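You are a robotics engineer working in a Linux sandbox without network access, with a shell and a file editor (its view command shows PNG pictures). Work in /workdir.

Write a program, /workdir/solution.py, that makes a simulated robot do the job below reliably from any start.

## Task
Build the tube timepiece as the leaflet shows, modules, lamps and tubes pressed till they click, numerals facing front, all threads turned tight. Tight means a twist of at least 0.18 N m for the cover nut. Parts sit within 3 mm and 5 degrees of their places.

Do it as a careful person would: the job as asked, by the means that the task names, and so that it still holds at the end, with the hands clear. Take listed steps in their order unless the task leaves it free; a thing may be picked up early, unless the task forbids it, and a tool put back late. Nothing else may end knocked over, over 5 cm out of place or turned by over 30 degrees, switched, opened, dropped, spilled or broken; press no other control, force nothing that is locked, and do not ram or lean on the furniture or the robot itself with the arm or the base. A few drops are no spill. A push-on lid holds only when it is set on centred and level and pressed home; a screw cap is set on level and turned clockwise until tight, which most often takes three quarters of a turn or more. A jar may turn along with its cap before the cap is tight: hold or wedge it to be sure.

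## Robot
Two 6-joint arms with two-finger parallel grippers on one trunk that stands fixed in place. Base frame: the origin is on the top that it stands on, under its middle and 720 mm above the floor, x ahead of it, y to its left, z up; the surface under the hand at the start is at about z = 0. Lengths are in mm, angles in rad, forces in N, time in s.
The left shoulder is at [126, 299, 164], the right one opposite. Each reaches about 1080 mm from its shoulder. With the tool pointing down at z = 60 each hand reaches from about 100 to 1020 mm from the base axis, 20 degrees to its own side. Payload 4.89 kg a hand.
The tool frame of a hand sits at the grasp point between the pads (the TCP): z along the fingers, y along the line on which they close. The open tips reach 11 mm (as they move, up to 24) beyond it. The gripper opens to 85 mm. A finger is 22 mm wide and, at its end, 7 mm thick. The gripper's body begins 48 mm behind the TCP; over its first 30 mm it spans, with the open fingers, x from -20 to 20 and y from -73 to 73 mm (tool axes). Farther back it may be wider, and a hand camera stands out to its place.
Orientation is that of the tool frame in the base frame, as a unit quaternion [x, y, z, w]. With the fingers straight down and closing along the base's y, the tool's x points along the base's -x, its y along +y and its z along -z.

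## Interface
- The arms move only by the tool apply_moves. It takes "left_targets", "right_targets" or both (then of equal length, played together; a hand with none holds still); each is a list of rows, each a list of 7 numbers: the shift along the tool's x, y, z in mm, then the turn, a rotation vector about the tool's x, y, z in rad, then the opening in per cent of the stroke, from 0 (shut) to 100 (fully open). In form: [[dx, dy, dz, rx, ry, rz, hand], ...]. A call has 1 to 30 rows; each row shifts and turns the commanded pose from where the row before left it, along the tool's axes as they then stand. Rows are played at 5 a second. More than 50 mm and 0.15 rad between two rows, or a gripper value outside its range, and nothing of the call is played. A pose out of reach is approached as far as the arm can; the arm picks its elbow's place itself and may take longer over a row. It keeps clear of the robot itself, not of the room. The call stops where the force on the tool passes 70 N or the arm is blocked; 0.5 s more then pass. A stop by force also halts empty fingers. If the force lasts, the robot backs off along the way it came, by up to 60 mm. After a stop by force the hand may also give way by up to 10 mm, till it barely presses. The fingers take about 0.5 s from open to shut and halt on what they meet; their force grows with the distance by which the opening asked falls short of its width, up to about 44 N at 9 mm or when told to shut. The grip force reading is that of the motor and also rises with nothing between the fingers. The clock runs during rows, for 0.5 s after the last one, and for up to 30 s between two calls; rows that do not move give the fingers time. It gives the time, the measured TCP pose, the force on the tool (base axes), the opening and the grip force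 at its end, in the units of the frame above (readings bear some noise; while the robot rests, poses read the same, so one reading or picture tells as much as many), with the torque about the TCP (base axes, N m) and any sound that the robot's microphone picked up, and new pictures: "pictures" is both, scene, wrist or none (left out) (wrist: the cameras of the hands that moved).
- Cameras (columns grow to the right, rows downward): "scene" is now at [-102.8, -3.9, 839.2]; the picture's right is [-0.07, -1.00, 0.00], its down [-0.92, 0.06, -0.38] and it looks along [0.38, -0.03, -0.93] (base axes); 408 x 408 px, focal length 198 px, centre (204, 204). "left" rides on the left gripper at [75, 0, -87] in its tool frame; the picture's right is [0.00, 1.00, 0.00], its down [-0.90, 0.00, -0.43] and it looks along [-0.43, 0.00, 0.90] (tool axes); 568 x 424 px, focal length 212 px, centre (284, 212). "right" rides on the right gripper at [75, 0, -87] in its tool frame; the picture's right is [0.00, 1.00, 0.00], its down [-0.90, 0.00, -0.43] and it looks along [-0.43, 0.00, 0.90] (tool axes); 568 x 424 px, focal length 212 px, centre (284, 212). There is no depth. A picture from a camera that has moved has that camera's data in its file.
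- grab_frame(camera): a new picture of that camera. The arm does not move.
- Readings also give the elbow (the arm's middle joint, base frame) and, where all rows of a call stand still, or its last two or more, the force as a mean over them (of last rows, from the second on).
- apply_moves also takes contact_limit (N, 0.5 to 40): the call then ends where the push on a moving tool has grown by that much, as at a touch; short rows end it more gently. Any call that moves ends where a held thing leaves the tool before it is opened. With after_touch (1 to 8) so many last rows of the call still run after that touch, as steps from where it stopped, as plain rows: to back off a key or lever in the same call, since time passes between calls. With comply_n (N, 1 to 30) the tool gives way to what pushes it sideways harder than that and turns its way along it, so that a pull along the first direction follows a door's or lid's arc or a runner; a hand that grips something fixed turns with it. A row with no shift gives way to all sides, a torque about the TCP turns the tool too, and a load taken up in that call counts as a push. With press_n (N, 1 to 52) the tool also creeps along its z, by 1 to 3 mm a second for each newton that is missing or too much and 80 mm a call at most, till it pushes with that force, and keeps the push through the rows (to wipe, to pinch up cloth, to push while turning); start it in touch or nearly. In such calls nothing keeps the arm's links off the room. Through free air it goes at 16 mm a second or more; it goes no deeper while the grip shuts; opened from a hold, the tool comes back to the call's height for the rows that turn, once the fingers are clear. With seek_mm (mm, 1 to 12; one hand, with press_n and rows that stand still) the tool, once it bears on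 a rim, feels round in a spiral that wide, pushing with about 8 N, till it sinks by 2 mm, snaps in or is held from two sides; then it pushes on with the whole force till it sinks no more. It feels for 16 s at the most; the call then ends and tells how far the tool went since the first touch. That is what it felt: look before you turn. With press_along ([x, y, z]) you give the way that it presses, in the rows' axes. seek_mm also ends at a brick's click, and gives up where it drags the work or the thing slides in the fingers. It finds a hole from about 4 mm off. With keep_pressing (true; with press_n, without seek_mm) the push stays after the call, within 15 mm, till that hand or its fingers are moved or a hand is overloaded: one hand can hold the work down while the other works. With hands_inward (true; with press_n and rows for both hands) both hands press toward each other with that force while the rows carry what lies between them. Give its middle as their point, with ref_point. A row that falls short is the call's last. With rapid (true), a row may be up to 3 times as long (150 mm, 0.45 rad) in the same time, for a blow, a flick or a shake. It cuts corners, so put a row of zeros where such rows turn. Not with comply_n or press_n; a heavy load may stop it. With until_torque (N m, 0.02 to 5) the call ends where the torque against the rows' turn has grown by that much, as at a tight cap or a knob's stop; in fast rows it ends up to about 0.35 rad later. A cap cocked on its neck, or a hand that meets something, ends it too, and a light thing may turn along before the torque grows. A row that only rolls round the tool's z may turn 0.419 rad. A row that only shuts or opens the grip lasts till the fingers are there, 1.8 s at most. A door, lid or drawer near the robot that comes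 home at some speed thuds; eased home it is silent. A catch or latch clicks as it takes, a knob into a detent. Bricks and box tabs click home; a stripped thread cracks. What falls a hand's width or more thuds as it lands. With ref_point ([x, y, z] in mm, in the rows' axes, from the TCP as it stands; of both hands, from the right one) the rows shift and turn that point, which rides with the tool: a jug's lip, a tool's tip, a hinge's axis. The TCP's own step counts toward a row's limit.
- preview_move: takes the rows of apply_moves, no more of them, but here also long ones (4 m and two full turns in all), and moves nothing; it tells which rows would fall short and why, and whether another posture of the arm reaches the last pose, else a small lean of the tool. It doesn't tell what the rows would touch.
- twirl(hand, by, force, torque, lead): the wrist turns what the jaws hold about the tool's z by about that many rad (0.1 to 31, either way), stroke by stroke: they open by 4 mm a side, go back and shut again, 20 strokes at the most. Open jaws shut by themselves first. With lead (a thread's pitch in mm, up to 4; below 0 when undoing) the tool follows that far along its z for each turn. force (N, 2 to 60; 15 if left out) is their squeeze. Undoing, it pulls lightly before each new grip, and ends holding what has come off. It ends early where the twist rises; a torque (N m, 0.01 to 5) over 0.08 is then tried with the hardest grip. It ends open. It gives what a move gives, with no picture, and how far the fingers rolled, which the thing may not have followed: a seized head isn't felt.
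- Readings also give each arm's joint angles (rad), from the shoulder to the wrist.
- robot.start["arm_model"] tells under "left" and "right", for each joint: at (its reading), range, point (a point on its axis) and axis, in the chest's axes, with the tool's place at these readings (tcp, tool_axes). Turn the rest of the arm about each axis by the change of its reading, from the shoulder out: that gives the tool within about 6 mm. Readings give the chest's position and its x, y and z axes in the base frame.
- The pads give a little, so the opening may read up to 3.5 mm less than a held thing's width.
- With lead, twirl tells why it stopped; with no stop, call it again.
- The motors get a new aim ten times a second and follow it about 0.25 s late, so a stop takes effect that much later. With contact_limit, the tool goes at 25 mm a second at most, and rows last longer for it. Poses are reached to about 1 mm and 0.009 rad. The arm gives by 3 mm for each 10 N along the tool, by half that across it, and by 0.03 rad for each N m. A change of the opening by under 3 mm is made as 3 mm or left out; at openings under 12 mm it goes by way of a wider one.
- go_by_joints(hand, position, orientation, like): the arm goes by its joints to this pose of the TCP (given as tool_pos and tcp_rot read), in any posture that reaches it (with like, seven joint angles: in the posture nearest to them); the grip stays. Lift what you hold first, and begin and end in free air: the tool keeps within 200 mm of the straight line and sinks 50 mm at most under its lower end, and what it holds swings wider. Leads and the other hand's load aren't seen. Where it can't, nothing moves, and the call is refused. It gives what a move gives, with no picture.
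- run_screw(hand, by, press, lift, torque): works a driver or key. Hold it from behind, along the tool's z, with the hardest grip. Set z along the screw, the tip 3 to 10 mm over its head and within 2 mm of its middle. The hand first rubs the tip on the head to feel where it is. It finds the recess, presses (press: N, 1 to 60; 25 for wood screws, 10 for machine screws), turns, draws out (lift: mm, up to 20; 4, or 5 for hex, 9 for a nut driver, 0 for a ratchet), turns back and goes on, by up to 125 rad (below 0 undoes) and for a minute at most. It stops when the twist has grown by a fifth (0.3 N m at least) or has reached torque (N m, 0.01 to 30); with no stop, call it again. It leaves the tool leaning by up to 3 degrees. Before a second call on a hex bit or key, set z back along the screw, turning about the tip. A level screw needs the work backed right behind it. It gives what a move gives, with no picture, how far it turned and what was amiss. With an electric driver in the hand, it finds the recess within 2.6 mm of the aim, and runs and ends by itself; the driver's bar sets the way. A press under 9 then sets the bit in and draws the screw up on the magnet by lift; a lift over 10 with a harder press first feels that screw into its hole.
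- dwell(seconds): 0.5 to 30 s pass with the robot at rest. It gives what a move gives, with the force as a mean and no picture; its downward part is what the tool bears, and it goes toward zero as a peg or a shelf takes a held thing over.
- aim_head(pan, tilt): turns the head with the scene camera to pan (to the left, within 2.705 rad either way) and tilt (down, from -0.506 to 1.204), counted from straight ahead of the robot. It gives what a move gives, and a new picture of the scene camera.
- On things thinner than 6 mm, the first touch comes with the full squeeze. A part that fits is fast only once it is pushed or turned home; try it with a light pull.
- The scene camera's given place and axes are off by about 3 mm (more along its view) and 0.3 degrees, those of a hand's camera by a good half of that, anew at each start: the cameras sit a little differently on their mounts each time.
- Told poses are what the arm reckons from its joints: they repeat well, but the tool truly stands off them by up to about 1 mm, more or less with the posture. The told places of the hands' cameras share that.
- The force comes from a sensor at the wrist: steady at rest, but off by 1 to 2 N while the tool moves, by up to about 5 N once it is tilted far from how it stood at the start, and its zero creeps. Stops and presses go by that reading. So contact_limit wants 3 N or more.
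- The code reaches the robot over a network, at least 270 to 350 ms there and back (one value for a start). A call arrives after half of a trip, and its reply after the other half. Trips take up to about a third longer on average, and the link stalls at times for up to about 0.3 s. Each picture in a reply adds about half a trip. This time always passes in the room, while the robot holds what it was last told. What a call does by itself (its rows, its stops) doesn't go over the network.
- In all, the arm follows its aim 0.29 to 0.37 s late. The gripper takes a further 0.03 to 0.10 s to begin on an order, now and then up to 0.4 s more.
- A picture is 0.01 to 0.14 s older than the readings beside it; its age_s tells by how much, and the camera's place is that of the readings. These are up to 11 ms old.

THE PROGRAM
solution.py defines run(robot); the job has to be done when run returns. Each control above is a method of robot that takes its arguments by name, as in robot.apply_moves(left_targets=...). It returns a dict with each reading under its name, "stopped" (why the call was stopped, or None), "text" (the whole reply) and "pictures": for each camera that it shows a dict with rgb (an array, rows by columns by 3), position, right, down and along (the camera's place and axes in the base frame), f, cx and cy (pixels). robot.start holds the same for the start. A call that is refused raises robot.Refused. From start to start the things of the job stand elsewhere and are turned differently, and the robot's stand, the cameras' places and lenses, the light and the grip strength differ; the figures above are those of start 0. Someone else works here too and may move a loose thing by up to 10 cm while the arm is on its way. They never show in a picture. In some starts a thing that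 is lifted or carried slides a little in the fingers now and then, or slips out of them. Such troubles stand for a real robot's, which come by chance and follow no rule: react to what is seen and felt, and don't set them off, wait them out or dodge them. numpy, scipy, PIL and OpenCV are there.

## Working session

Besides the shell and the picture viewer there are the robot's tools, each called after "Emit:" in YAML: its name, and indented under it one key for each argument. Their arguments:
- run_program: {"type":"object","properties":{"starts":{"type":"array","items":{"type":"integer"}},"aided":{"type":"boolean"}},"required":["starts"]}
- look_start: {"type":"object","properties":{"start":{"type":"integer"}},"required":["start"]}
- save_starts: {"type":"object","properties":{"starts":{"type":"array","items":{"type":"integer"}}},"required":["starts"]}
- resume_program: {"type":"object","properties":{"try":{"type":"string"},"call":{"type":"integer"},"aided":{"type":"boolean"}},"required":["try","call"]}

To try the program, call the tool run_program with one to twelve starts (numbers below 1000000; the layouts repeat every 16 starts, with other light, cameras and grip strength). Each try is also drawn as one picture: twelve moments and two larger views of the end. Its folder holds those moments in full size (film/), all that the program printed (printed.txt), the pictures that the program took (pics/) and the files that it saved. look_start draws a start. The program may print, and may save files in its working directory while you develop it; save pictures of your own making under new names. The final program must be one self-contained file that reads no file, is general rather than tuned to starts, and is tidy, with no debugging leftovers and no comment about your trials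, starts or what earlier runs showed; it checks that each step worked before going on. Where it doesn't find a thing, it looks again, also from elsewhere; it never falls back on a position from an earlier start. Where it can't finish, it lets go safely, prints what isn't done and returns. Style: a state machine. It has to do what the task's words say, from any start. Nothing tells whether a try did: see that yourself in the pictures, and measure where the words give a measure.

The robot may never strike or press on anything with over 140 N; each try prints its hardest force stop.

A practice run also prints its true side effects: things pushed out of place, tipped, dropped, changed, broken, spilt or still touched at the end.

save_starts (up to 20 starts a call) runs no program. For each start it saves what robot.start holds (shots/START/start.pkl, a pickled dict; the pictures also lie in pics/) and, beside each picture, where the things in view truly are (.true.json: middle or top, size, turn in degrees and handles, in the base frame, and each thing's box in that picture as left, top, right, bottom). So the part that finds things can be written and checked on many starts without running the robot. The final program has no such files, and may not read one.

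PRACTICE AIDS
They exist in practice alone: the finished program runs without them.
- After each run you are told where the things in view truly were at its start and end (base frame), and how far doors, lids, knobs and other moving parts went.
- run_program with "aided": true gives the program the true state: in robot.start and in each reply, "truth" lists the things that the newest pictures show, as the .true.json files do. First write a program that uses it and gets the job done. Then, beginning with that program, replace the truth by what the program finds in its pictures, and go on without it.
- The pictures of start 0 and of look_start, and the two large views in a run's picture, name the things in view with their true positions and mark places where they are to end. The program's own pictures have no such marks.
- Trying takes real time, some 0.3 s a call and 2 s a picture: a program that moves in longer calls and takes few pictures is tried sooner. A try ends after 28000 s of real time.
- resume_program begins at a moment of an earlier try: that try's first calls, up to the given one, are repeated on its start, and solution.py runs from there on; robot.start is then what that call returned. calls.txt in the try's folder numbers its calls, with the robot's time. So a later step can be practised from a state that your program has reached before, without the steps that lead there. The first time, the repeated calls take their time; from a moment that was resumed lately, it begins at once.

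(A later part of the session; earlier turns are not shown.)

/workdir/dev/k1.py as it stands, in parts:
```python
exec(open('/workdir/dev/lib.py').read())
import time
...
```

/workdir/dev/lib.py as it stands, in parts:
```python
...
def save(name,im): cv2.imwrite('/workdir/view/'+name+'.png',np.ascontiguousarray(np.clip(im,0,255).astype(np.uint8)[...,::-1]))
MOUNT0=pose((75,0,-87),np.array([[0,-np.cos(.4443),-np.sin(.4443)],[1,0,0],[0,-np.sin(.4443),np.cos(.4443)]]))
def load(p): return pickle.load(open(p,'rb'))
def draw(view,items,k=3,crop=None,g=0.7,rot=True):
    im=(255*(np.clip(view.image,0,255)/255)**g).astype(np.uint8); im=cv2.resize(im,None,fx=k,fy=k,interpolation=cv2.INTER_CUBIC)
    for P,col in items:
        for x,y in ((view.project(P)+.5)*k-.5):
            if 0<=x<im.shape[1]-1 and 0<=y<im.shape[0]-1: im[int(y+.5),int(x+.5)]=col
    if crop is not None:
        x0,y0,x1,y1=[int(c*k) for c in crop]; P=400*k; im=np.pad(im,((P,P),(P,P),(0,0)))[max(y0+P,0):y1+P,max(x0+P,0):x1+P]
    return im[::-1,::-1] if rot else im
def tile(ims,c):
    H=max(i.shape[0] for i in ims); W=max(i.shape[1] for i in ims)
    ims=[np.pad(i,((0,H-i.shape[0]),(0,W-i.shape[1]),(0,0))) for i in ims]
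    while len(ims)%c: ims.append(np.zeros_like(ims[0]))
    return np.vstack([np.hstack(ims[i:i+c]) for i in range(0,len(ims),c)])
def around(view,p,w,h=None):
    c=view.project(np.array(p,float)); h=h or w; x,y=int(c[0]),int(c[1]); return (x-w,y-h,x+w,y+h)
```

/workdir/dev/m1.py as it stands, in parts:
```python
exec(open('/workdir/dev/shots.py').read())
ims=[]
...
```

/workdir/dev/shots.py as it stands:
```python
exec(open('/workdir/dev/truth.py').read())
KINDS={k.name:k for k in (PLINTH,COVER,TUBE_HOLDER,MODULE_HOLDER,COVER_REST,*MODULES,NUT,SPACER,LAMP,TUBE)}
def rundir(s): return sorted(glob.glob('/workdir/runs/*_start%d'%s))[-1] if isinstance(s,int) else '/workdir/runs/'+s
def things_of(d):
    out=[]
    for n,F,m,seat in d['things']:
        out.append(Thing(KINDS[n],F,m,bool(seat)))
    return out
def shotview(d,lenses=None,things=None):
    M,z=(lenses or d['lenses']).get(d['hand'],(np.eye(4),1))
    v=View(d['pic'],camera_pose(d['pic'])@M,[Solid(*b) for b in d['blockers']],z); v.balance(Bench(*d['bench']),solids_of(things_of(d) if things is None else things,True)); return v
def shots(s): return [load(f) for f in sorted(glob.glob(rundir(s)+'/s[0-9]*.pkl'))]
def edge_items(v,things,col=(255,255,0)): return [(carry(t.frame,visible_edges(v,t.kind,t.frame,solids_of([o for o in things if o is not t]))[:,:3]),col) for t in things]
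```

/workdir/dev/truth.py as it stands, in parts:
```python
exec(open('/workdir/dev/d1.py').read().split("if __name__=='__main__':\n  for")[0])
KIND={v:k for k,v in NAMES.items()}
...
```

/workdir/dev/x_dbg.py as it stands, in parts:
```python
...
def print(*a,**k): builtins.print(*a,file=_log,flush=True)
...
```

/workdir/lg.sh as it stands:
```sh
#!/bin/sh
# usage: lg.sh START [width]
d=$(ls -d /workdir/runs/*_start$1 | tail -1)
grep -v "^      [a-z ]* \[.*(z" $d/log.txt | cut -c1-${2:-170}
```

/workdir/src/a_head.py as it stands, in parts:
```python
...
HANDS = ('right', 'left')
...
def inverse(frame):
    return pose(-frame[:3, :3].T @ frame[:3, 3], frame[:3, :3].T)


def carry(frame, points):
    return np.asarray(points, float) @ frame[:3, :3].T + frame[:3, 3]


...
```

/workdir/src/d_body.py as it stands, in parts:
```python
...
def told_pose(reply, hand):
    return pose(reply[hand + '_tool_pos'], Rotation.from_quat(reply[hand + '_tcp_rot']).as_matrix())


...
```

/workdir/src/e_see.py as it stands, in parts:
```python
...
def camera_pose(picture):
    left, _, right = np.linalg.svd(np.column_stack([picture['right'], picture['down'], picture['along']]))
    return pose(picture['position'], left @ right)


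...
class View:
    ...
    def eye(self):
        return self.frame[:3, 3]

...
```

```bash
cd /workdir && ./lg.sh 25 150 | sed -n '16,140p' | grep -v "shot "
```

```text
right lens [3.1  1.72 0.61] [-0.06 -0.08 -0.  ] 1.003621218648927 0.8293407246089883
[survey] t 116.2 call 50 cpu 12.5 plinth [171. -99.   0.] y62 t0 m0.56; tube hol [284. 242.   0.] y-73 t0 m0.00; cover [402.  20.  12.] y90 t0 m0.73; 
[locate] t 134.5 call 56 cpu 1.3 supply module [ 405.77 -337.56    7.  ] y-90 t0 m0.86
[plan] t 134.5 call 56 cpu 0.0 right seat 0 cost 19 lean 0/0 open 46
      hover 0.8547257365809815 [-0.05 -0.17  0.  ] 0.34148654124690236
[fetch] t 150.5 call 65 cpu 0.1 
      load 0.81 [ 0.13 -0.42  0.51] [-0.09  2.12  0.15] gap 32.8
      miss 0.39 [171.51 -98.75   0.29] 62.32
      load 0.64 [-0.23  0.04  0.42] [-0.01 -0.24 -0.03] gap 32.8
      miss 0.32 [171.38 -98.93   0.54] 62.37
[align] t 162.2 call 71 cpu 0.5 
      peck [0. 0. 0.] touch 5.3 height 2.8 [-2.6 -3.5 15.4] 
[set_in] t 167.2 call 73 cpu 0.0 
      press 16 height 2.7 [-2.3 -3.2 15.8] 
      press 23 height 2.8 [-3.5 -4.7 21.8] 
      ! apply_moves 76 None ['snap']
      press 30 height -0.5 [-5.  -6.2 27.3] snap
[press_home] t 175.4 call 77 cpu 0.0 
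[release] t 179.5 call 80 cpu 0.0 
      check 0.36 [-0.54  0.48  0.  ]
[check] t 179.5 call 81 cpu 0.2 
[locate] t 191.3 call 87 cpu 1.3 controller module [ 405.79 -267.56    7.  ] y-90 t0 m0.74
[plan] t 191.3 call 87 cpu 0.0 right seat 1 cost 16 lean 0/0 open 31
      hover 0.6881064328453881 [-0.02 -0.16  0.  ] 0.035147021291615545
[fetch] t 206.5 call 96 cpu 0.1 
      load 0.54 [ 0.43 -0.56  0.66] [0.05 0.51 0.57] gap 20.0
      miss 1.01 [171.39 -98.88   0.32] 62.40
      load 0.51 [ 0.92 -0.5  -0.96] [ 0.17 -1.51 -0.13] gap 20.0
      miss 1.02 [171.47 -98.97   0.29] 62.38
      load 0.45 [-0.22  0.02 -0.05] [ 0.17 -0.54 -0.2 ] gap 20.0
      miss 0.33 [171.51 -98.98   0.45] 62.39
[align] t 221.1 call 105 cpu 0.6 
      peck [0. 0. 0.] touch 6.4 height 4.7 [-2.4 -3.3 15.2] 
[set_in] t 226.1 call 107 cpu 0.0 
      press 16 height 4.6 [-2.  -3.6 15.2] 
      press 23 height 3.5 [-3.5 -5.5 23.9] 
      press 30 height 3.3 [-4.5 -6.5 29.3] 
      ! apply_moves 111 None ['snap']
      press 38 height -0.1 [-5.1 -9.  37.6] snap
[press_home] t 236.3 call 112 cpu 0.0 
[release] t 240.4 call 115 cpu 0.0 
      check 0.29 [-0.13  0.26  0.  ]
[check] t 240.4 call 116 cpu 0.2 
[locate] t 251.7 call 122 cpu 1.3 timekeeper module [ 405.75 -189.87    7.  ] y-90 t0 m0.78
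[plan] t 251.7 call 122 cpu 0.0 right seat 2 cost 10 lean 0/0 open 32
      hover 0.8082237681216103 [0.01 0.44 0.  ] 0.6321360084072226
[fetch] t 265.8 call 131 cpu 0.1 
      load 0.53 [ 0.54 -0.23 -0.04] [ 0.09  0.86 -0.32] gap 18.8
      miss 0.62 [171.18 -98.78   0.19] 62.38
      load 0.55 [-0.38 -0.41  0.01] [ 0.07 -0.92 -0.22] gap 18.8
      miss 0.48 [171.31 -98.71   0.27] 62.41
      load 0.57 [-0.73 -0.2   0.88] [ 0.06 -0.99 -0.2 ] gap 18.8
      miss 0.65 [171.37 -98.82   0.13] 62.41
      load 0.59 [-0.87  0.12  0.31] [ 0.04 -0.74 -0.16] gap 18.8
      miss 0.58 [171.12 -98.58   0.34] 62.42
[align] t 283.6 call 143 cpu 0.8 
      peck [0. 0. 0.] touch 5.6 height 5.6 [-2.1 -3.1 16.5] 
      peck [0.9 0.  0. ] touch 6.0 height 5.6 [-2.5 -0.7 16. ] 
      peck [0.45 0.78 0.  ] touch 5.7 height 5.7 [-2.3 -4.2 16.8] 
      peck [-0.45  0.78  0.  ] touch 5.6 height 5.6 [-1.7 -3.2 15.8] 
      peck [-0.9  0.   0. ] touch 5.5 height 5.5 [ 0.9 -3.9 16.4] 
      peck [-0.45 -0.78  0.  ] touch 5.5 height 5.5 [-2.4 -4.7 16.6] 
      peck [ 0.45 -0.78  0.  ] touch 6.1 height 5.6 [-2.3 -0.9 15.9] 
      peck [1.8 0.  0. ] touch 5.5 height 5.5 [-2.6 -3.6 16.9] 
      peck [1.27 1.27 0.  ] touch 5.6 height 5.6 [ 0.6 -4.  16. ] 
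      peck [0.  1.8 0. ] touch 5.3 height 5.2 [-2.5 -3.9 16.6] 
      peck [-1.27  1.27  0.  ] touch 5.6 height 5.6 [-2.  -4.  16.7] 
      peck [-1.8  0.   0. ] touch 5.6 height 5.6 [-2.4 -3.3 16.6] 
      peck [-1.27 -1.27  0.  ] touch 5.6 height 5.6 [-2.1 -3.9 16.3] 
      peck [-0.  -1.8  0. ] touch 5.5 height 5.5 [-2.9 -3.8 16.4] 
      peck [ 1.27 -1.27  0.  ] touch 5.5 height 5.5 [-1.8 -3.  15.6] 
[set_in] t 399.4 call 216 cpu 0.2 
set_in: the timekeeper module does not go in
[recover] t 404.1 call 218 cpu 0.0 
      load 0.49 [ 0.22  0.32 -0.22] [ 0.08 -0.67 -0.24] gap 18.8
      miss 3.29 [173.08 -99.08   0.19] 61.52
      load 0.62 [-0.09 -0.47  0.1 ] [ 0.06 -1.41 -0.14] gap 18.8
      miss 0.48 [173.15 -99.11   0.2 ] 61.53
      load 0.60 [-0.83  0.08 -0.24] [ 0.03 -1.3  -0.1 ] gap 18.8
      miss 0.71 [173.06 -99.05   0.39] 61.53
      load 0.59 [-1.11 -0.14  0.52] [ 0.02 -2.41  0.03] gap 18.8
      miss 1.03 [173.27 -99.12   0.08] 61.55
      load 0.51 [-0.74 -0.01  1.38] [-0.02 -0.35  0.17] gap 18.8
      miss 0.37 [173.1  -99.04   0.33] 61.51
[align] t 421.1 call 233 cpu 0.9 
      peck [0. 0. 0.] touch 3.5 height 3.4 [-2.8 -3.5 16.2] 
      peck [0.9 0.  0. ] touch 3.6 height 3.6 [-1.9 -4.  16. ] 
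      peck [0.45 0.78 0.  ] touch 3.6 height 3.6 [-2.5 -4.2 16.6] 
      peck [-0.45  0.78  0.  ] touch 3.3 height 3.3 [-3.  -3.6 16.5] 
      peck [-0.9  0.   0. ] touch 3.2 height 3.1 [-2.3 -4.5 16.4] 
      peck [-0.45 -0.78  0.  ] touch 3.5 height 3.5 [-1.7 -4.3 16.3] 
      peck [ 0.45 -0.78  0.  ] touch 3.6 height 3.6 [-2.3 -4.4 15.8] 
      peck [1.8 0.  0. ] touch 3.8 height 3.8 [-2.2 -4.3 16.2] 
      peck [1.27 1.27 0.  ] touch 3.5 height 3.4 [-2.1 -4.6 16.7] 
      peck [0.  1.8 0. ] touch 3.2 height 3.2 [-2.2 -4.7 16.2] 
      peck [-1.27  1.27  0.  ] touch 3.3 height 3.2 [-2.4 -4.7 16.2] 
      peck [-1.8  0.   0. ] touch 3.3 height 3.3 [-2.5 -4.  16.4] 
      peck [-1.27 -1.27  0.  ] touch 3.5 height 3.5 [-2.6 -4.7 15.9] 
```

```bash
cd /workdir && ./lg.sh 16 150 | sed -n '260,420p' | grep -v "shot "; ./lg.sh 25 150 | grep "shot" | sed -n '20,40p'
```

```text
      load 0.45 [ 0.74  0.03 -0.67] [-0.    0.97 -0.  ] gap 26.4
      miss 0.18 [188.2   87.6    0.16] -123.88
[align] t 773.4 call 406 cpu 0.3 
      peck [ 1.64 -1.89  0.  ] touch 9.7 height 9.7 [-0.2 -1.6  6.5] 
      peck [0. 0. 0.] touch 8.1 height 7.5 [ 0.  -1.   3.1] 
[set_in] t 786.5 call 415 cpu 0.0 
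      stroke 300 height 6.4 [-1.1 -3.9  4.1] 0.02
      stroke 300 height 6.1 [ 0.  -1.6  6.1] 0.02
      stroke 300 height 5.2 [ 0.7 -0.2  3. ] 0.02
      stroke 300 height 4.1 [0.1 0.3 3.4] 0.01
      stroke 300 height 2.9 [ 0.5 -3.7  4.4] 0.02
      stroke 300 height 1.7 [0.9 0.  2.3] 0.02
      stroke 300 height 0.9 [ 0.8 -0.7  5.8] 0.03
      ! apply_moves 451 stopped in row 6 (right hand): the torque grew by the amount asked; the commanded pose is now the measured one []
      twist -0.07 height 0.6
      twist 0.10 height 0.5
      twist 0.15 height 0.4
      twist 0.22 height 0.3
      twist 0.25 height 0.3
      twist 0.32 height 0.2
[screw] t 888.2 call 456 cpu 0.2 
[release] t 891.9 call 459 cpu 0.0 
      check 0.86 [ 0.25 -0.14  0.  ]
[check] t 891.9 call 460 cpu 0.2 
[locate] t 904.4 call 466 cpu 0.9 lamp [303.35 273.43   7.  ] y0 t0 m0.76
[plan] t 904.4 call 466 cpu 0.3 right seat 9 cost 2 lean 0/0 open 25
      hover 0.8420080151884157 [-0.1  0.3  0. ] 0.0
[fetch] t 921.1 call 475 cpu 0.1 
      load 0.70 [ 0.89 -1.19  1.65] [ 0.07 -2.75 -0.  ] gap 12.0
      miss 1.25 [186.11  86.73  -0.16] -124.09
      load 0.84 [-0.96  0.64  0.66] [0.11 1.64 0.  ] gap 12.0
      miss 0.87 [186.42  86.62   0.2 ] -124.08
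      load 0.82 [ 0.03 -0.06  0.84] [0.12 0.42 0.  ] gap 12.0
      miss 0.13 [186.3   86.73   0.01] -124.06
[align] t 934.0 call 484 cpu 0.5 
      peck [0. 0. 0.] touch 4.2 height 4.2 [ 0.4 -0.2  3.3] 
      peck [0.9 0.  0. ] touch 4.5 height 4.5 [ 0.3 -0.4  5.6] 
      peck [0.45 0.78 0.  ] touch 4.2 height 4.2 [ 0.3 -1.5  5.8] 
      peck [-0.45  0.78  0.  ] touch 4.1 height 4.1 [ 0.4 -2.1  5.6] 
      peck [-0.9  0.   0. ] touch 2.3 height 2.3 [0.4 0.  0.2] 
[set_in] t 966.6 call 505 cpu 0.1 
      ! apply_moves 506 None ['snap']
      press 16 height -2.6 [-0.9 -4.4 17.2] snap
[press_home] t 970.5 call 507 cpu 0.0 
[release] t 974.2 call 510 cpu 0.0 
      check 0.67 [-0.56 -0.36  0.  ]
[check] t 974.2 call 511 cpu 0.2 
[locate] t 984.2 call 517 cpu 0.7 lamp [355.43 272.62   7.  ] y0 t0 m0.71
[plan] t 984.2 call 517 cpu 0.2 right seat 8 cost 2 lean 0/0 open 25
      hover 0.8009650461870992 [-0.35 -0.21  0.  ] 0.0
[fetch] t 997.4 call 526 cpu 0.1 
      load 0.72 [-0.74 -0.48  1.64] [-0.08 -3.08 -0.  ] gap 12.0
      miss 0.98 [185.95  86.41  -0.05] -124.04
      load 0.73 [-0.65 -0.3   1.09] [0.14 1.13 0.  ] gap 12.0
      miss 0.90 [186.05  86.07   0.21] -123.93
      load 0.75 [-0.95  0.43  1.78] [ 0.03 -0.64  0.  ] gap 12.0
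      miss 0.71 [186.16  86.25  -0.23] -123.94
      load 0.36 [-4.73 -0.03  6.89] [ 0.01 -5.18 -0.  ] gap 12.0
      miss 4.58 [186.07  86.17   0.4 ] -123.99
      load 0.04 [-12.54   4.83  66.16] [ 0.04  1.22 -0.  ] gap 12.0
[align] t 1014.2 call 541 cpu 0.7 
align: the lamp does not show in the fingers
[recover] t 1019.1 call 543 cpu 0.0 
      load 0.49 [-0.2   0.1   1.04] [0.01 4.95 0.  ] gap 12.0
      miss 7.43 [185.93  86.42  -0.03] -124.03
      load 0.04 [-9.56  4.73 66.02] [ 0.03 -0.49 -0.01] gap 12.0
[align] t 1025.9 call 549 cpu 0.2 
align: the lamp does not show in the fingers
[recover] t 1030.9 call 551 cpu 0.0 
      load 0.45 [-0.96  0.07  0.82] [-0.07  1.8   0.  ] gap 12.0
      miss 3.06 [185.83  86.69  -0.06] -124.02
      load 0.02 [-7.9   1.6  68.42] [-0.01 -0.57 -0.03] gap 12.0
[align] t 1037.7 call 557 cpu 0.2 
align: the lamp does not show in the fingers
[recover] t 1042.7 call 559 cpu 0.0 
      load 0.42 [0.01 0.44 0.71] [-0.03  0.13 -0.  ] gap 12.0
      miss 0.98 [186.08  86.53  -0.17] -123.99
      load 0.02 [-5.75 -4.74 73.5 ] [ 0.03  0.29 -0.05] gap 12.0
[align] t 1049.4 call 565 cpu 0.2 
align: the lamp does not show in the fingers
[recover] t 1054.3 call 567 cpu 0.0 
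      load 0.47 [-0.05 -0.48  0.61] [-0.1   0.22 -0.  ] gap 12.0
      miss 0.33 [186.17  86.62  -0.18] -124.00
      load 0.03 [-3.65  3.   82.21] [ 0.15  1.64 -0.11] gap 12.0
[align] t 1061.0 call 573 cpu 0.2 
align: the lamp does not show in the fingers
[recover] t 1066.0 call 575 cpu 0.0 
      load 0.42 [-0.1   0.19  0.6 ] [-0.02  0.72  0.  ] gap 12.0
      miss 0.45 [185.95  86.38   0.01] -124.05
      load 0.00 [ -5.38   1.5  107.88] [ 0.03  0.56 -0.21] gap 12.0
[align] t 1072.7 call 581 cpu 0.2 
align: the lamp does not show in the fingers
[recover] t 1077.7 call 583 cpu 0.0 
      load 0.44 [-0.58 -0.    0.83] [-0.05  0.16  0.  ] gap 12.0
      miss 2.26 [186.04  86.63  -0.07] -124.07
      load 0.07 [-13.8   7.1 178.2] [-0.03 -3.84 -0.4 ] gap 12.0
[align] t 1084.1 call 589 cpu 0.2 
align: the lamp does not show in the fingers
[recover] t 1089.1 call 591 cpu 0.0 
      load 0.60 [-0.92 -0.62  0.9 ] [-0.01 -0.3   0.  ] gap 12.0
      miss 2.51 [186.11  86.41   0.07] -124.10
      load 0.04 [  6.26   3.91 394.91] [ 0.03  1.75 -0.7 ] gap 12.0
[align] t 1095.4 call 597 cpu 0.2 
align: the lamp does not show in the fingers
[give_up] t 1095.4 call 597 cpu 0.0 
Not done: lamp, tube, tube, tube, tube, tube, tube
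   shot 19 right t 191.3 [ 402. -266.   80.] yaw -45 lean 1
   shot 20 right t 196.6 [ 406. -276.   97.] yaw 0 lean 0
   shot 21 right t 213.2 [154. -81. 119.] yaw 152 lean 1
   shot 22 right t 217.9 [153. -81.  77.] yaw 153 lean 0
   shot 23 right t 221.1 [151. -81.  76.] yaw 153 lean 2
   shot 24 right t 240.4 [151. -82. 118.] yaw 153 lean 2
   shot 25 right t 245.2 [ 406. -193.   80.] yaw 105 lean 1
   shot 26 right t 251.7 [ 401. -190.   80.] yaw 0 lean 1
   shot 27 right t 255.9 [ 406. -195.   96.] yaw 0 lean 0
   shot 28 right t 272.5 [184. -21. 118.] yaw 152 lean 1
   shot 29 right t 277.2 [184. -21.  75.] yaw 152 lean 0
   shot 30 right t 280.4 [184. -21.  75.] yaw 152 lean 1
   shot 31 right t 283.6 [184. -22.  76.] yaw 152 lean 1
   shot 32 right t 406.8 [184. -22. 119.] yaw 152 lean 2
   shot 33 right t 411.6 [187. -22.  76.] yaw 150 lean 3
   shot 34 right t 414.7 [186. -22.  76.] yaw 150 lean 4
   shot 35 right t 417.9 [186. -22.  76.] yaw 150 lean 5
   shot 36 right t 421.1 [186. -22.  76.] yaw 150 lean 7
   shot 37 right t 549.0 [186. -22. 121.] yaw 150 lean 8
   shot 38 right t 553.8 [186. -21.  77.] yaw 150 lean 8
   shot 39 right t 556.9 [186. -21.  77.] yaw 150 lean 10
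```

```bash
cd /workdir && ./lg.sh 16 150 | grep -n "shot" | sed -n '72,90p'; cat > dev/vs.py <<'E'
exec(open('/workdir/dev/lib.py').read()); exec(open('/workdir/dev/shots.py').read())
def held_view(d,k=4,w=70):
    v=shotview(d); T=things_of(d); items=[]
    if d['load'] is not None:
        L=T[d['load']]; L.frame=d['aim']@d['held']
        items=edge_items(v,[L],(255,255,0))+edge_items(v,[T[0]],(0,255,255)); c=L.middle
    else: c=carry(d['aim'],(0,0,30))
    return draw(v,items,k,around(v,c,w))
if __name__=='__main__':
    s=sys.argv[1]; s=int(s) if s.isdigit() else s
    ims=[held_view(load(rundir(s)+'/s%03d.pkl'%int(i)),3,75) for i in sys.argv[2:]]
    save('vs',tile(ims,3))
E
python3 dev/vs.py 25 28 29 31
```

```text
260:   shot 71 right t 773.4 [104.  -3.  83.] yaw -139 lean 0
283:   shot 72 right t 891.9 [104.  -3. 124.] yaw 131 lean 0
286:   shot 73 right t 896.8 [303. 271.  92.] yaw 90 lean 1
287:   shot 74 right t 904.4 [302. 277.  92.] yaw -60 lean 1
290:   shot 75 right t 912.1 [303. 273. 102.] yaw 90 lean 0
293:   shot 76 right t 926.8 [149.  66. 124.] yaw -154 lean 0
296:   shot 77 right t 931.1 [147.  64.  83.] yaw -154 lean 3
299:   shot 78 right t 934.0 [149.  65.  84.] yaw -154 lean 0
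313:   shot 79 right t 974.2 [148.  67. 124.] yaw -154 lean 0
316:   shot 80 right t 978.9 [358. 274.  92.] yaw -150 lean 1
317:   shot 81 right t 984.2 [357. 270.  92.] yaw 120 lean 1
320:   shot 82 right t 988.4 [355. 273. 102.] yaw 90 lean 0
323:   shot 83 right t 1000.8 [191. 128. 125.] yaw 86 lean 0
326:   shot 84 right t 1005.2 [191. 129.  83.] yaw 86 lean 2
329:   shot 85 right t 1008.0 [190. 128.  85.] yaw 86 lean 0
332:   shot 86 right t 1010.9 [191. 127.  87.] yaw 86 lean 0
335:   shot 87 right t 1014.2 [191. 128. 104.] yaw 86 lean 0
340:   shot 88 right t 1021.6 [191. 128. 147.] yaw 86 lean 0
343:   shot 89 right t 1025.9 [191. 123. 105.] yaw 86 lean 0
```

View /workdir/view/vs.png

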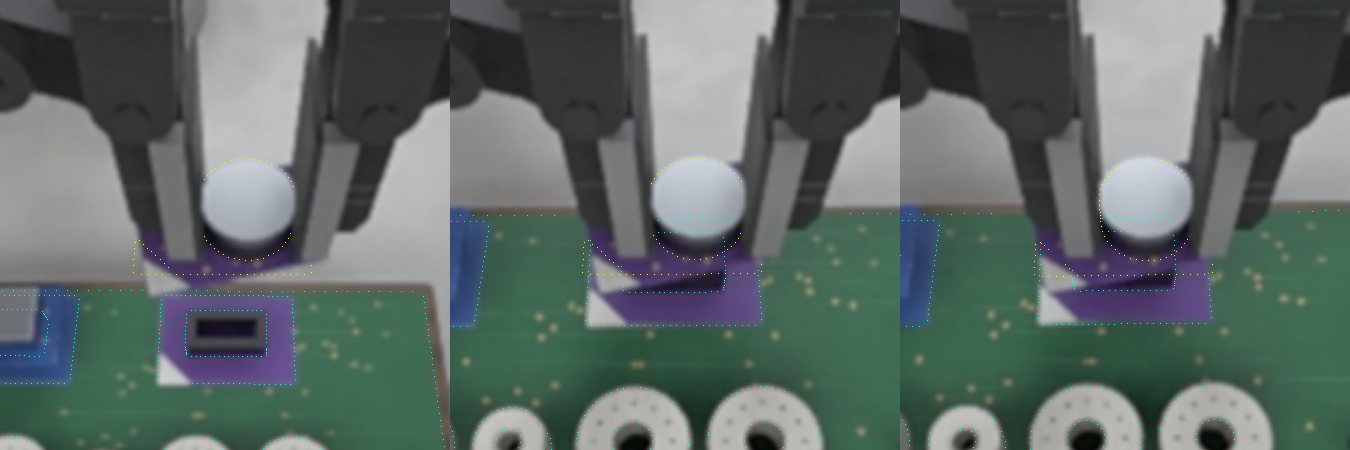

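```bash
cd /workdir && python3 dev/vs.py 16 83 84 85 86 87 88
```

```text
(no output)
```

View /workdir/view/vs.png

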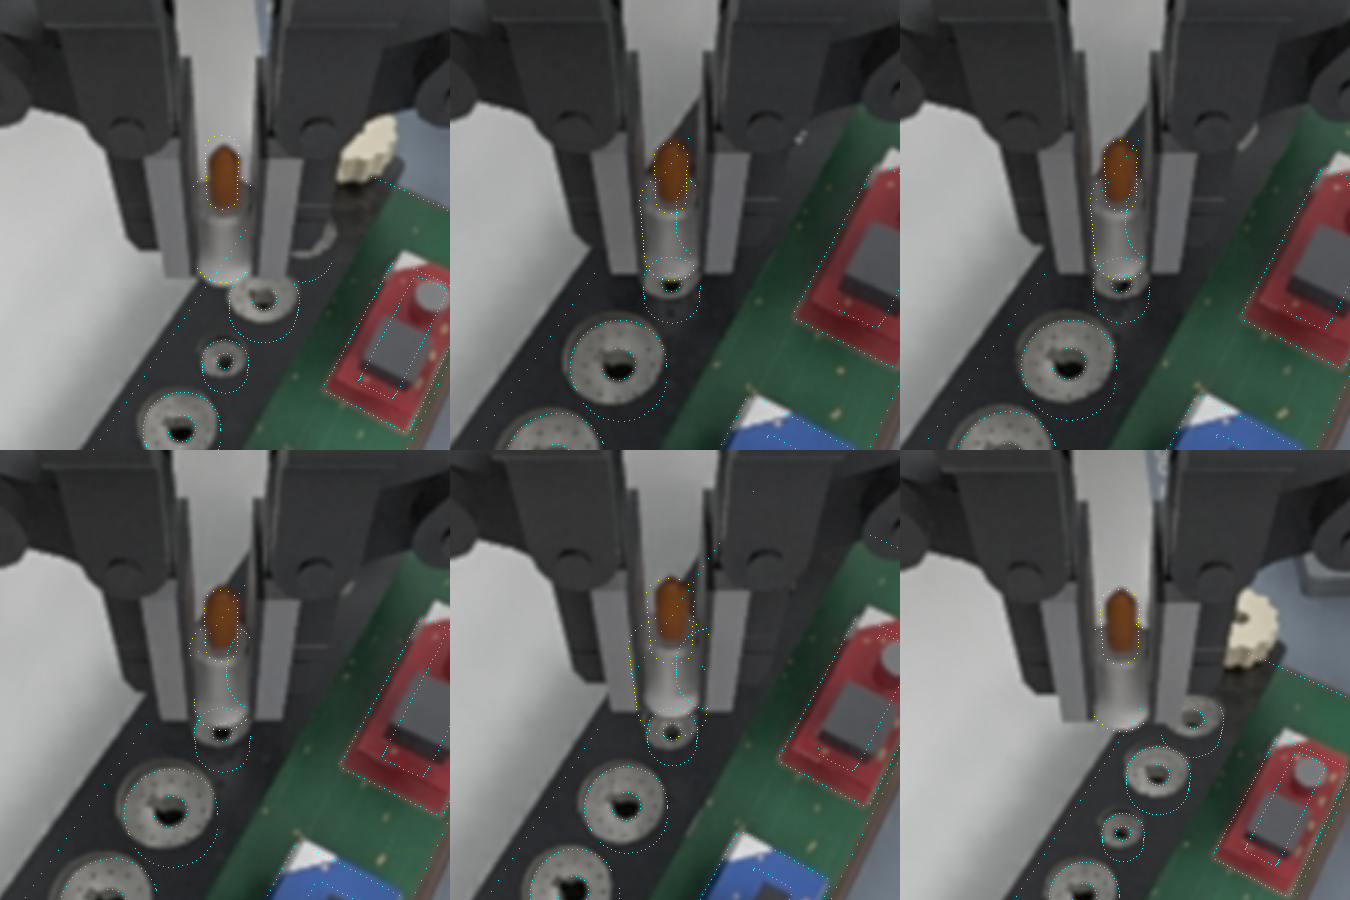

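```bash
cd /workdir && cat > /tmp/t.py <<'E'
exec(open('/workdir/dev/lib.py').read()); exec(open('/workdir/dev/shots.py').read())
S=shots(16)
print([ '%.0e'%np.abs(d['things'][0][1][:3,:3]@d['things'][0][1][:3,:3].T-np.eye(3)).max() for d in S[::6]])
np.set_printoptions(precision=3)
for s in range(6):
    st=load('/workdir/shots/%d/start.pkl'%s)
    for h in HANDS:
        M=inverse(told_pose(st,h))@camera_pose(st['pictures'][h]); print(s,h,M[:3,3],np.degrees(Rotation.from_matrix((inverse(MOUNT0)@M)[:3,:3]).as_rotvec()),st['pictures'][h]['f'])
D=[]
for d in S[:70]:
    M=inverse(d['aim'])@camera_pose(d['pic'])@inverse(MOUNT0); D.append([*M[:3,3],*np.degrees(Rotation.from_matrix(M[:3,:3]).as_rotvec())])
print(np.mean(D,0),np.std(D,0)); print({k:v for k,v in S[20]['pic'].items() if k!='rgb'})
E
python3 /tmp/t.py
```

```text
['2e-16', '2e-16', '4e-16', '4e-15', '3e-14', '5e-13', '2e-11', '1e-10', '1e-09', '9e-09', '1e-07', '1e-06', '9e-06', '7e-05', '6e-04', '9e-03', '8e-02']
0 right [ 74.5   0.2 -87.4] [-0.022  0.09  -0.079] 212.1
0 left [ 75.175   0.6   -87.25 ] [-0.062  0.007 -0.085] 212.1
1 right [ 74.826   0.5   -87.05 ] [0.031 0.025 0.075] 212.1
1 left [ 76.    0.4 -86.9] [-0.048  0.006  0.068] 212.1
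2 right [ 75.   -0.7 -87.1] [-0.032  0.006  0.053] 212.1
2 left [ 74.1  -0.4 -87.2] [-0.081  0.033  0.019] 212.1
3 right [ 75.025  -0.7   -87.55 ] [ 0.154 -0.081  0.002] 212.1
3 left [ 74.474  -0.449 -87.151] [ 0.058 -0.037 -0.03 ] 212.1
4 right [ 75.3  -0.5 -87.4] [ 0.047 -0.062 -0.086] 212.1
4 left [ 74.725  -0.376 -87.05 ] [ 0.085 -0.102 -0.089] 212.1
5 right [ 75.376  -0.675 -87.151] [ 0.002 -0.037  0.019] 212.1
5 left [ 74.701  -0.551 -87.2  ] [-0.007 -0.01   0.019] 212.1
[-0.062  0.106 -0.094 -0.004 -0.031 -0.017] [0.604 0.562 0.292 0.137 0.147 0.14 ]
{'position': array([208.4,  73.5, 207.4]), 'right': array([-0.833,  0.553,  0.011]), 'down': array([0.517, 0.771, 0.371]), 'along': array([ 0.196,  0.316, -0.928]), 'f': 212.1, 'cx': 284.0, 'cy': 212.0, 'age_s': 0.094}
```

```bash
cd /workdir && ./lg.sh 16 150 | grep "shot" | sed -n '13,70p' | awk '{printf "%s:%s ", $2,$5}'; sed -i 's/ims=\[held_view(load(rundir(s)+.\/s%03d.pkl.%int(i)),3,75)/ims=[held_view(load(rundir(s)+"\/s%03d.pkl"%int(i)),5,45)/' dev/vs.py; python3 dev/vs.py 16 15 24 32 40 47 54
```

```text
12:120.3 13:132.0 14:163.4 15:178.8 16:183.2 17:206.1 18:210.5 19:213.4 20:229.3 21:234.5 22:239.3 23:244.8 24:258.2 25:262.7 26:265.6 27:281.5 28:286.4 29:293.5 30:297.8 31:310.9 32:315.3 33:318.2 34:321.1 35:340.8 36:345.7 37:351.5 38:355.1 39:373.8 40:377.4 41:411.8 42:416.6 43:422.4 44:434.2 45:448.3 46:452.0 47:454.9 48:468.0 49:472.1 50:477.7 51:488.9 52:501.9 53:506.1 54:509.0 55:511.9 56:514.8 57:526.9 58:531.2 59:536.8 60:551.5 61:565.0 62:569.3 63:692.2 64:697.4 65:703.1 66:739.0 67:744.6 68:751.4 69:766.3 
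```

View /workdir/view/vs.png

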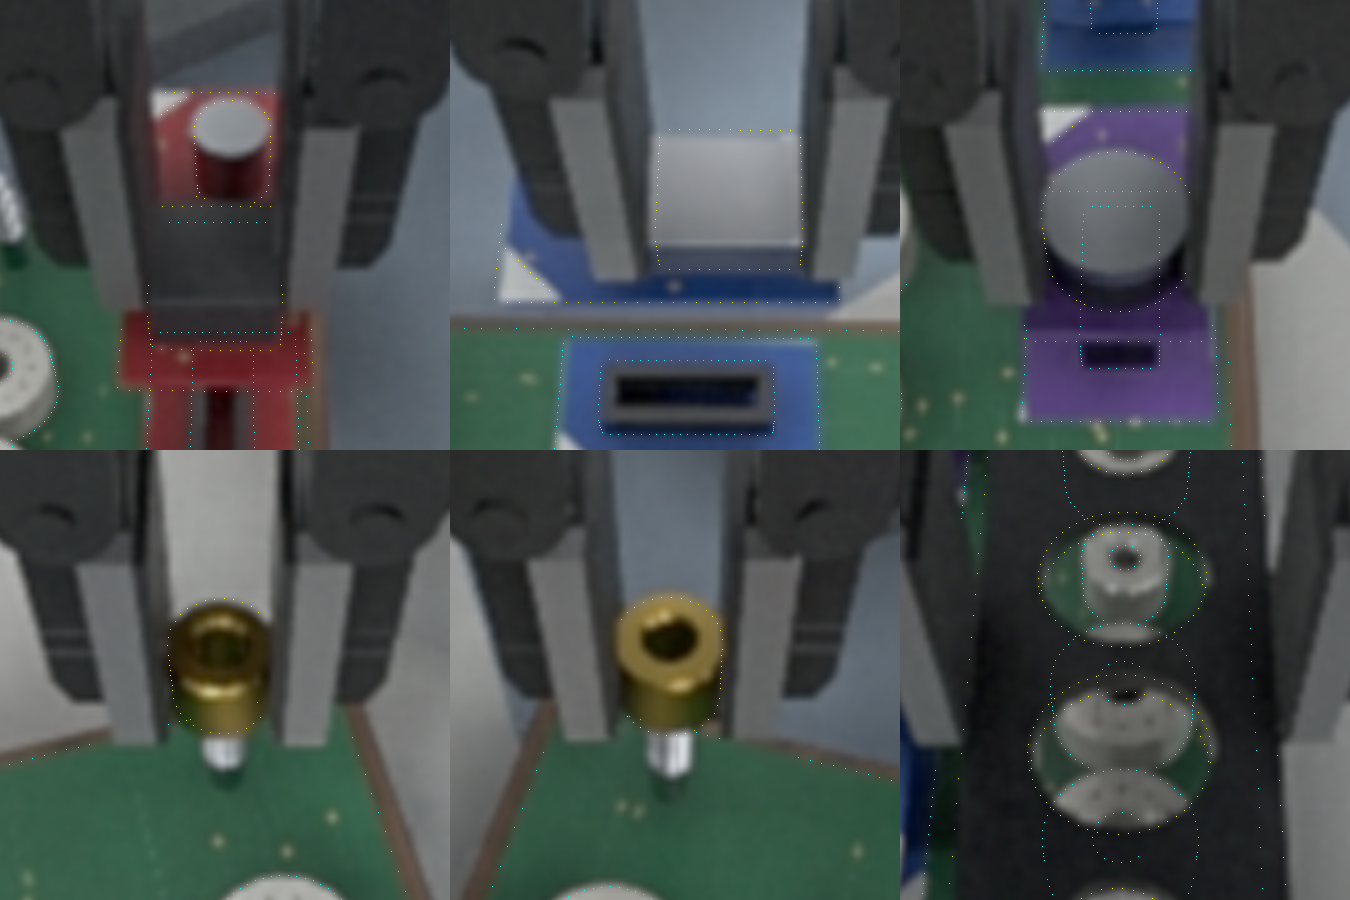

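```bash
cd /workdir && sed -n '374,384p' runs/036_start16/calls.txt | cut -c1-300; ./lg.sh 16 150 | grep -n -B6 -A6 "held back"; cat runs/036_start16/printed.txt | head
```

```text
374 703.4 s grab_frame
375 713.4 s apply_moves
376 720.2 s apply_moves
377 727.1 s apply_moves
378 729.7 s apply_moves
379 730.8 s apply_moves
380 731.9 s apply_moves
381 735.2 s apply_moves
382 736.3 s go_by_joints
383 737.9 s apply_moves
384 739.0 s go_by_joints
239-[check] t 692.2 call 368 cpu 0.1 
240-   shot 64 left t 697.4 [ 308. -211.   72.] yaw -45 lean 1
241-   shot 65 left t 703.1 [ 308. -216.   72.] yaw 60 lean 1
242-[locate] t 703.1 call 374 cpu 0.5 nut [ 308.84 -214.1     0.  ] y0 t0 m0.83
243-[plan] t 703.1 call 374 cpu 1.6 right seat 7 cost 28 lean 0/0 open 39
244-[fetch] t 731.9 call 380 cpu 1.1 
245:fetch: the right arm stopped short: it was held back
246-[recover] t 736.3 call 382 cpu 0.0 
247-   shot 66 right t 739.0 [ 309. -217.   72.] yaw 90 lean 1
248-   shot 67 right t 744.6 [ 306. -213.   72.] yaw -15 lean 1
249-[locate] t 744.6 call 388 cpu 0.5 nut [ 309.43 -214.15    0.  ] y0 t0 m0.79
250-[plan] t 744.6 call 388 cpu 0.9 right seat 7 cost 22 lean 0/0 open 39
251-   shot 68 right t 751.4 [ 309. -214.   82.] yaw 90 lean 0
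```

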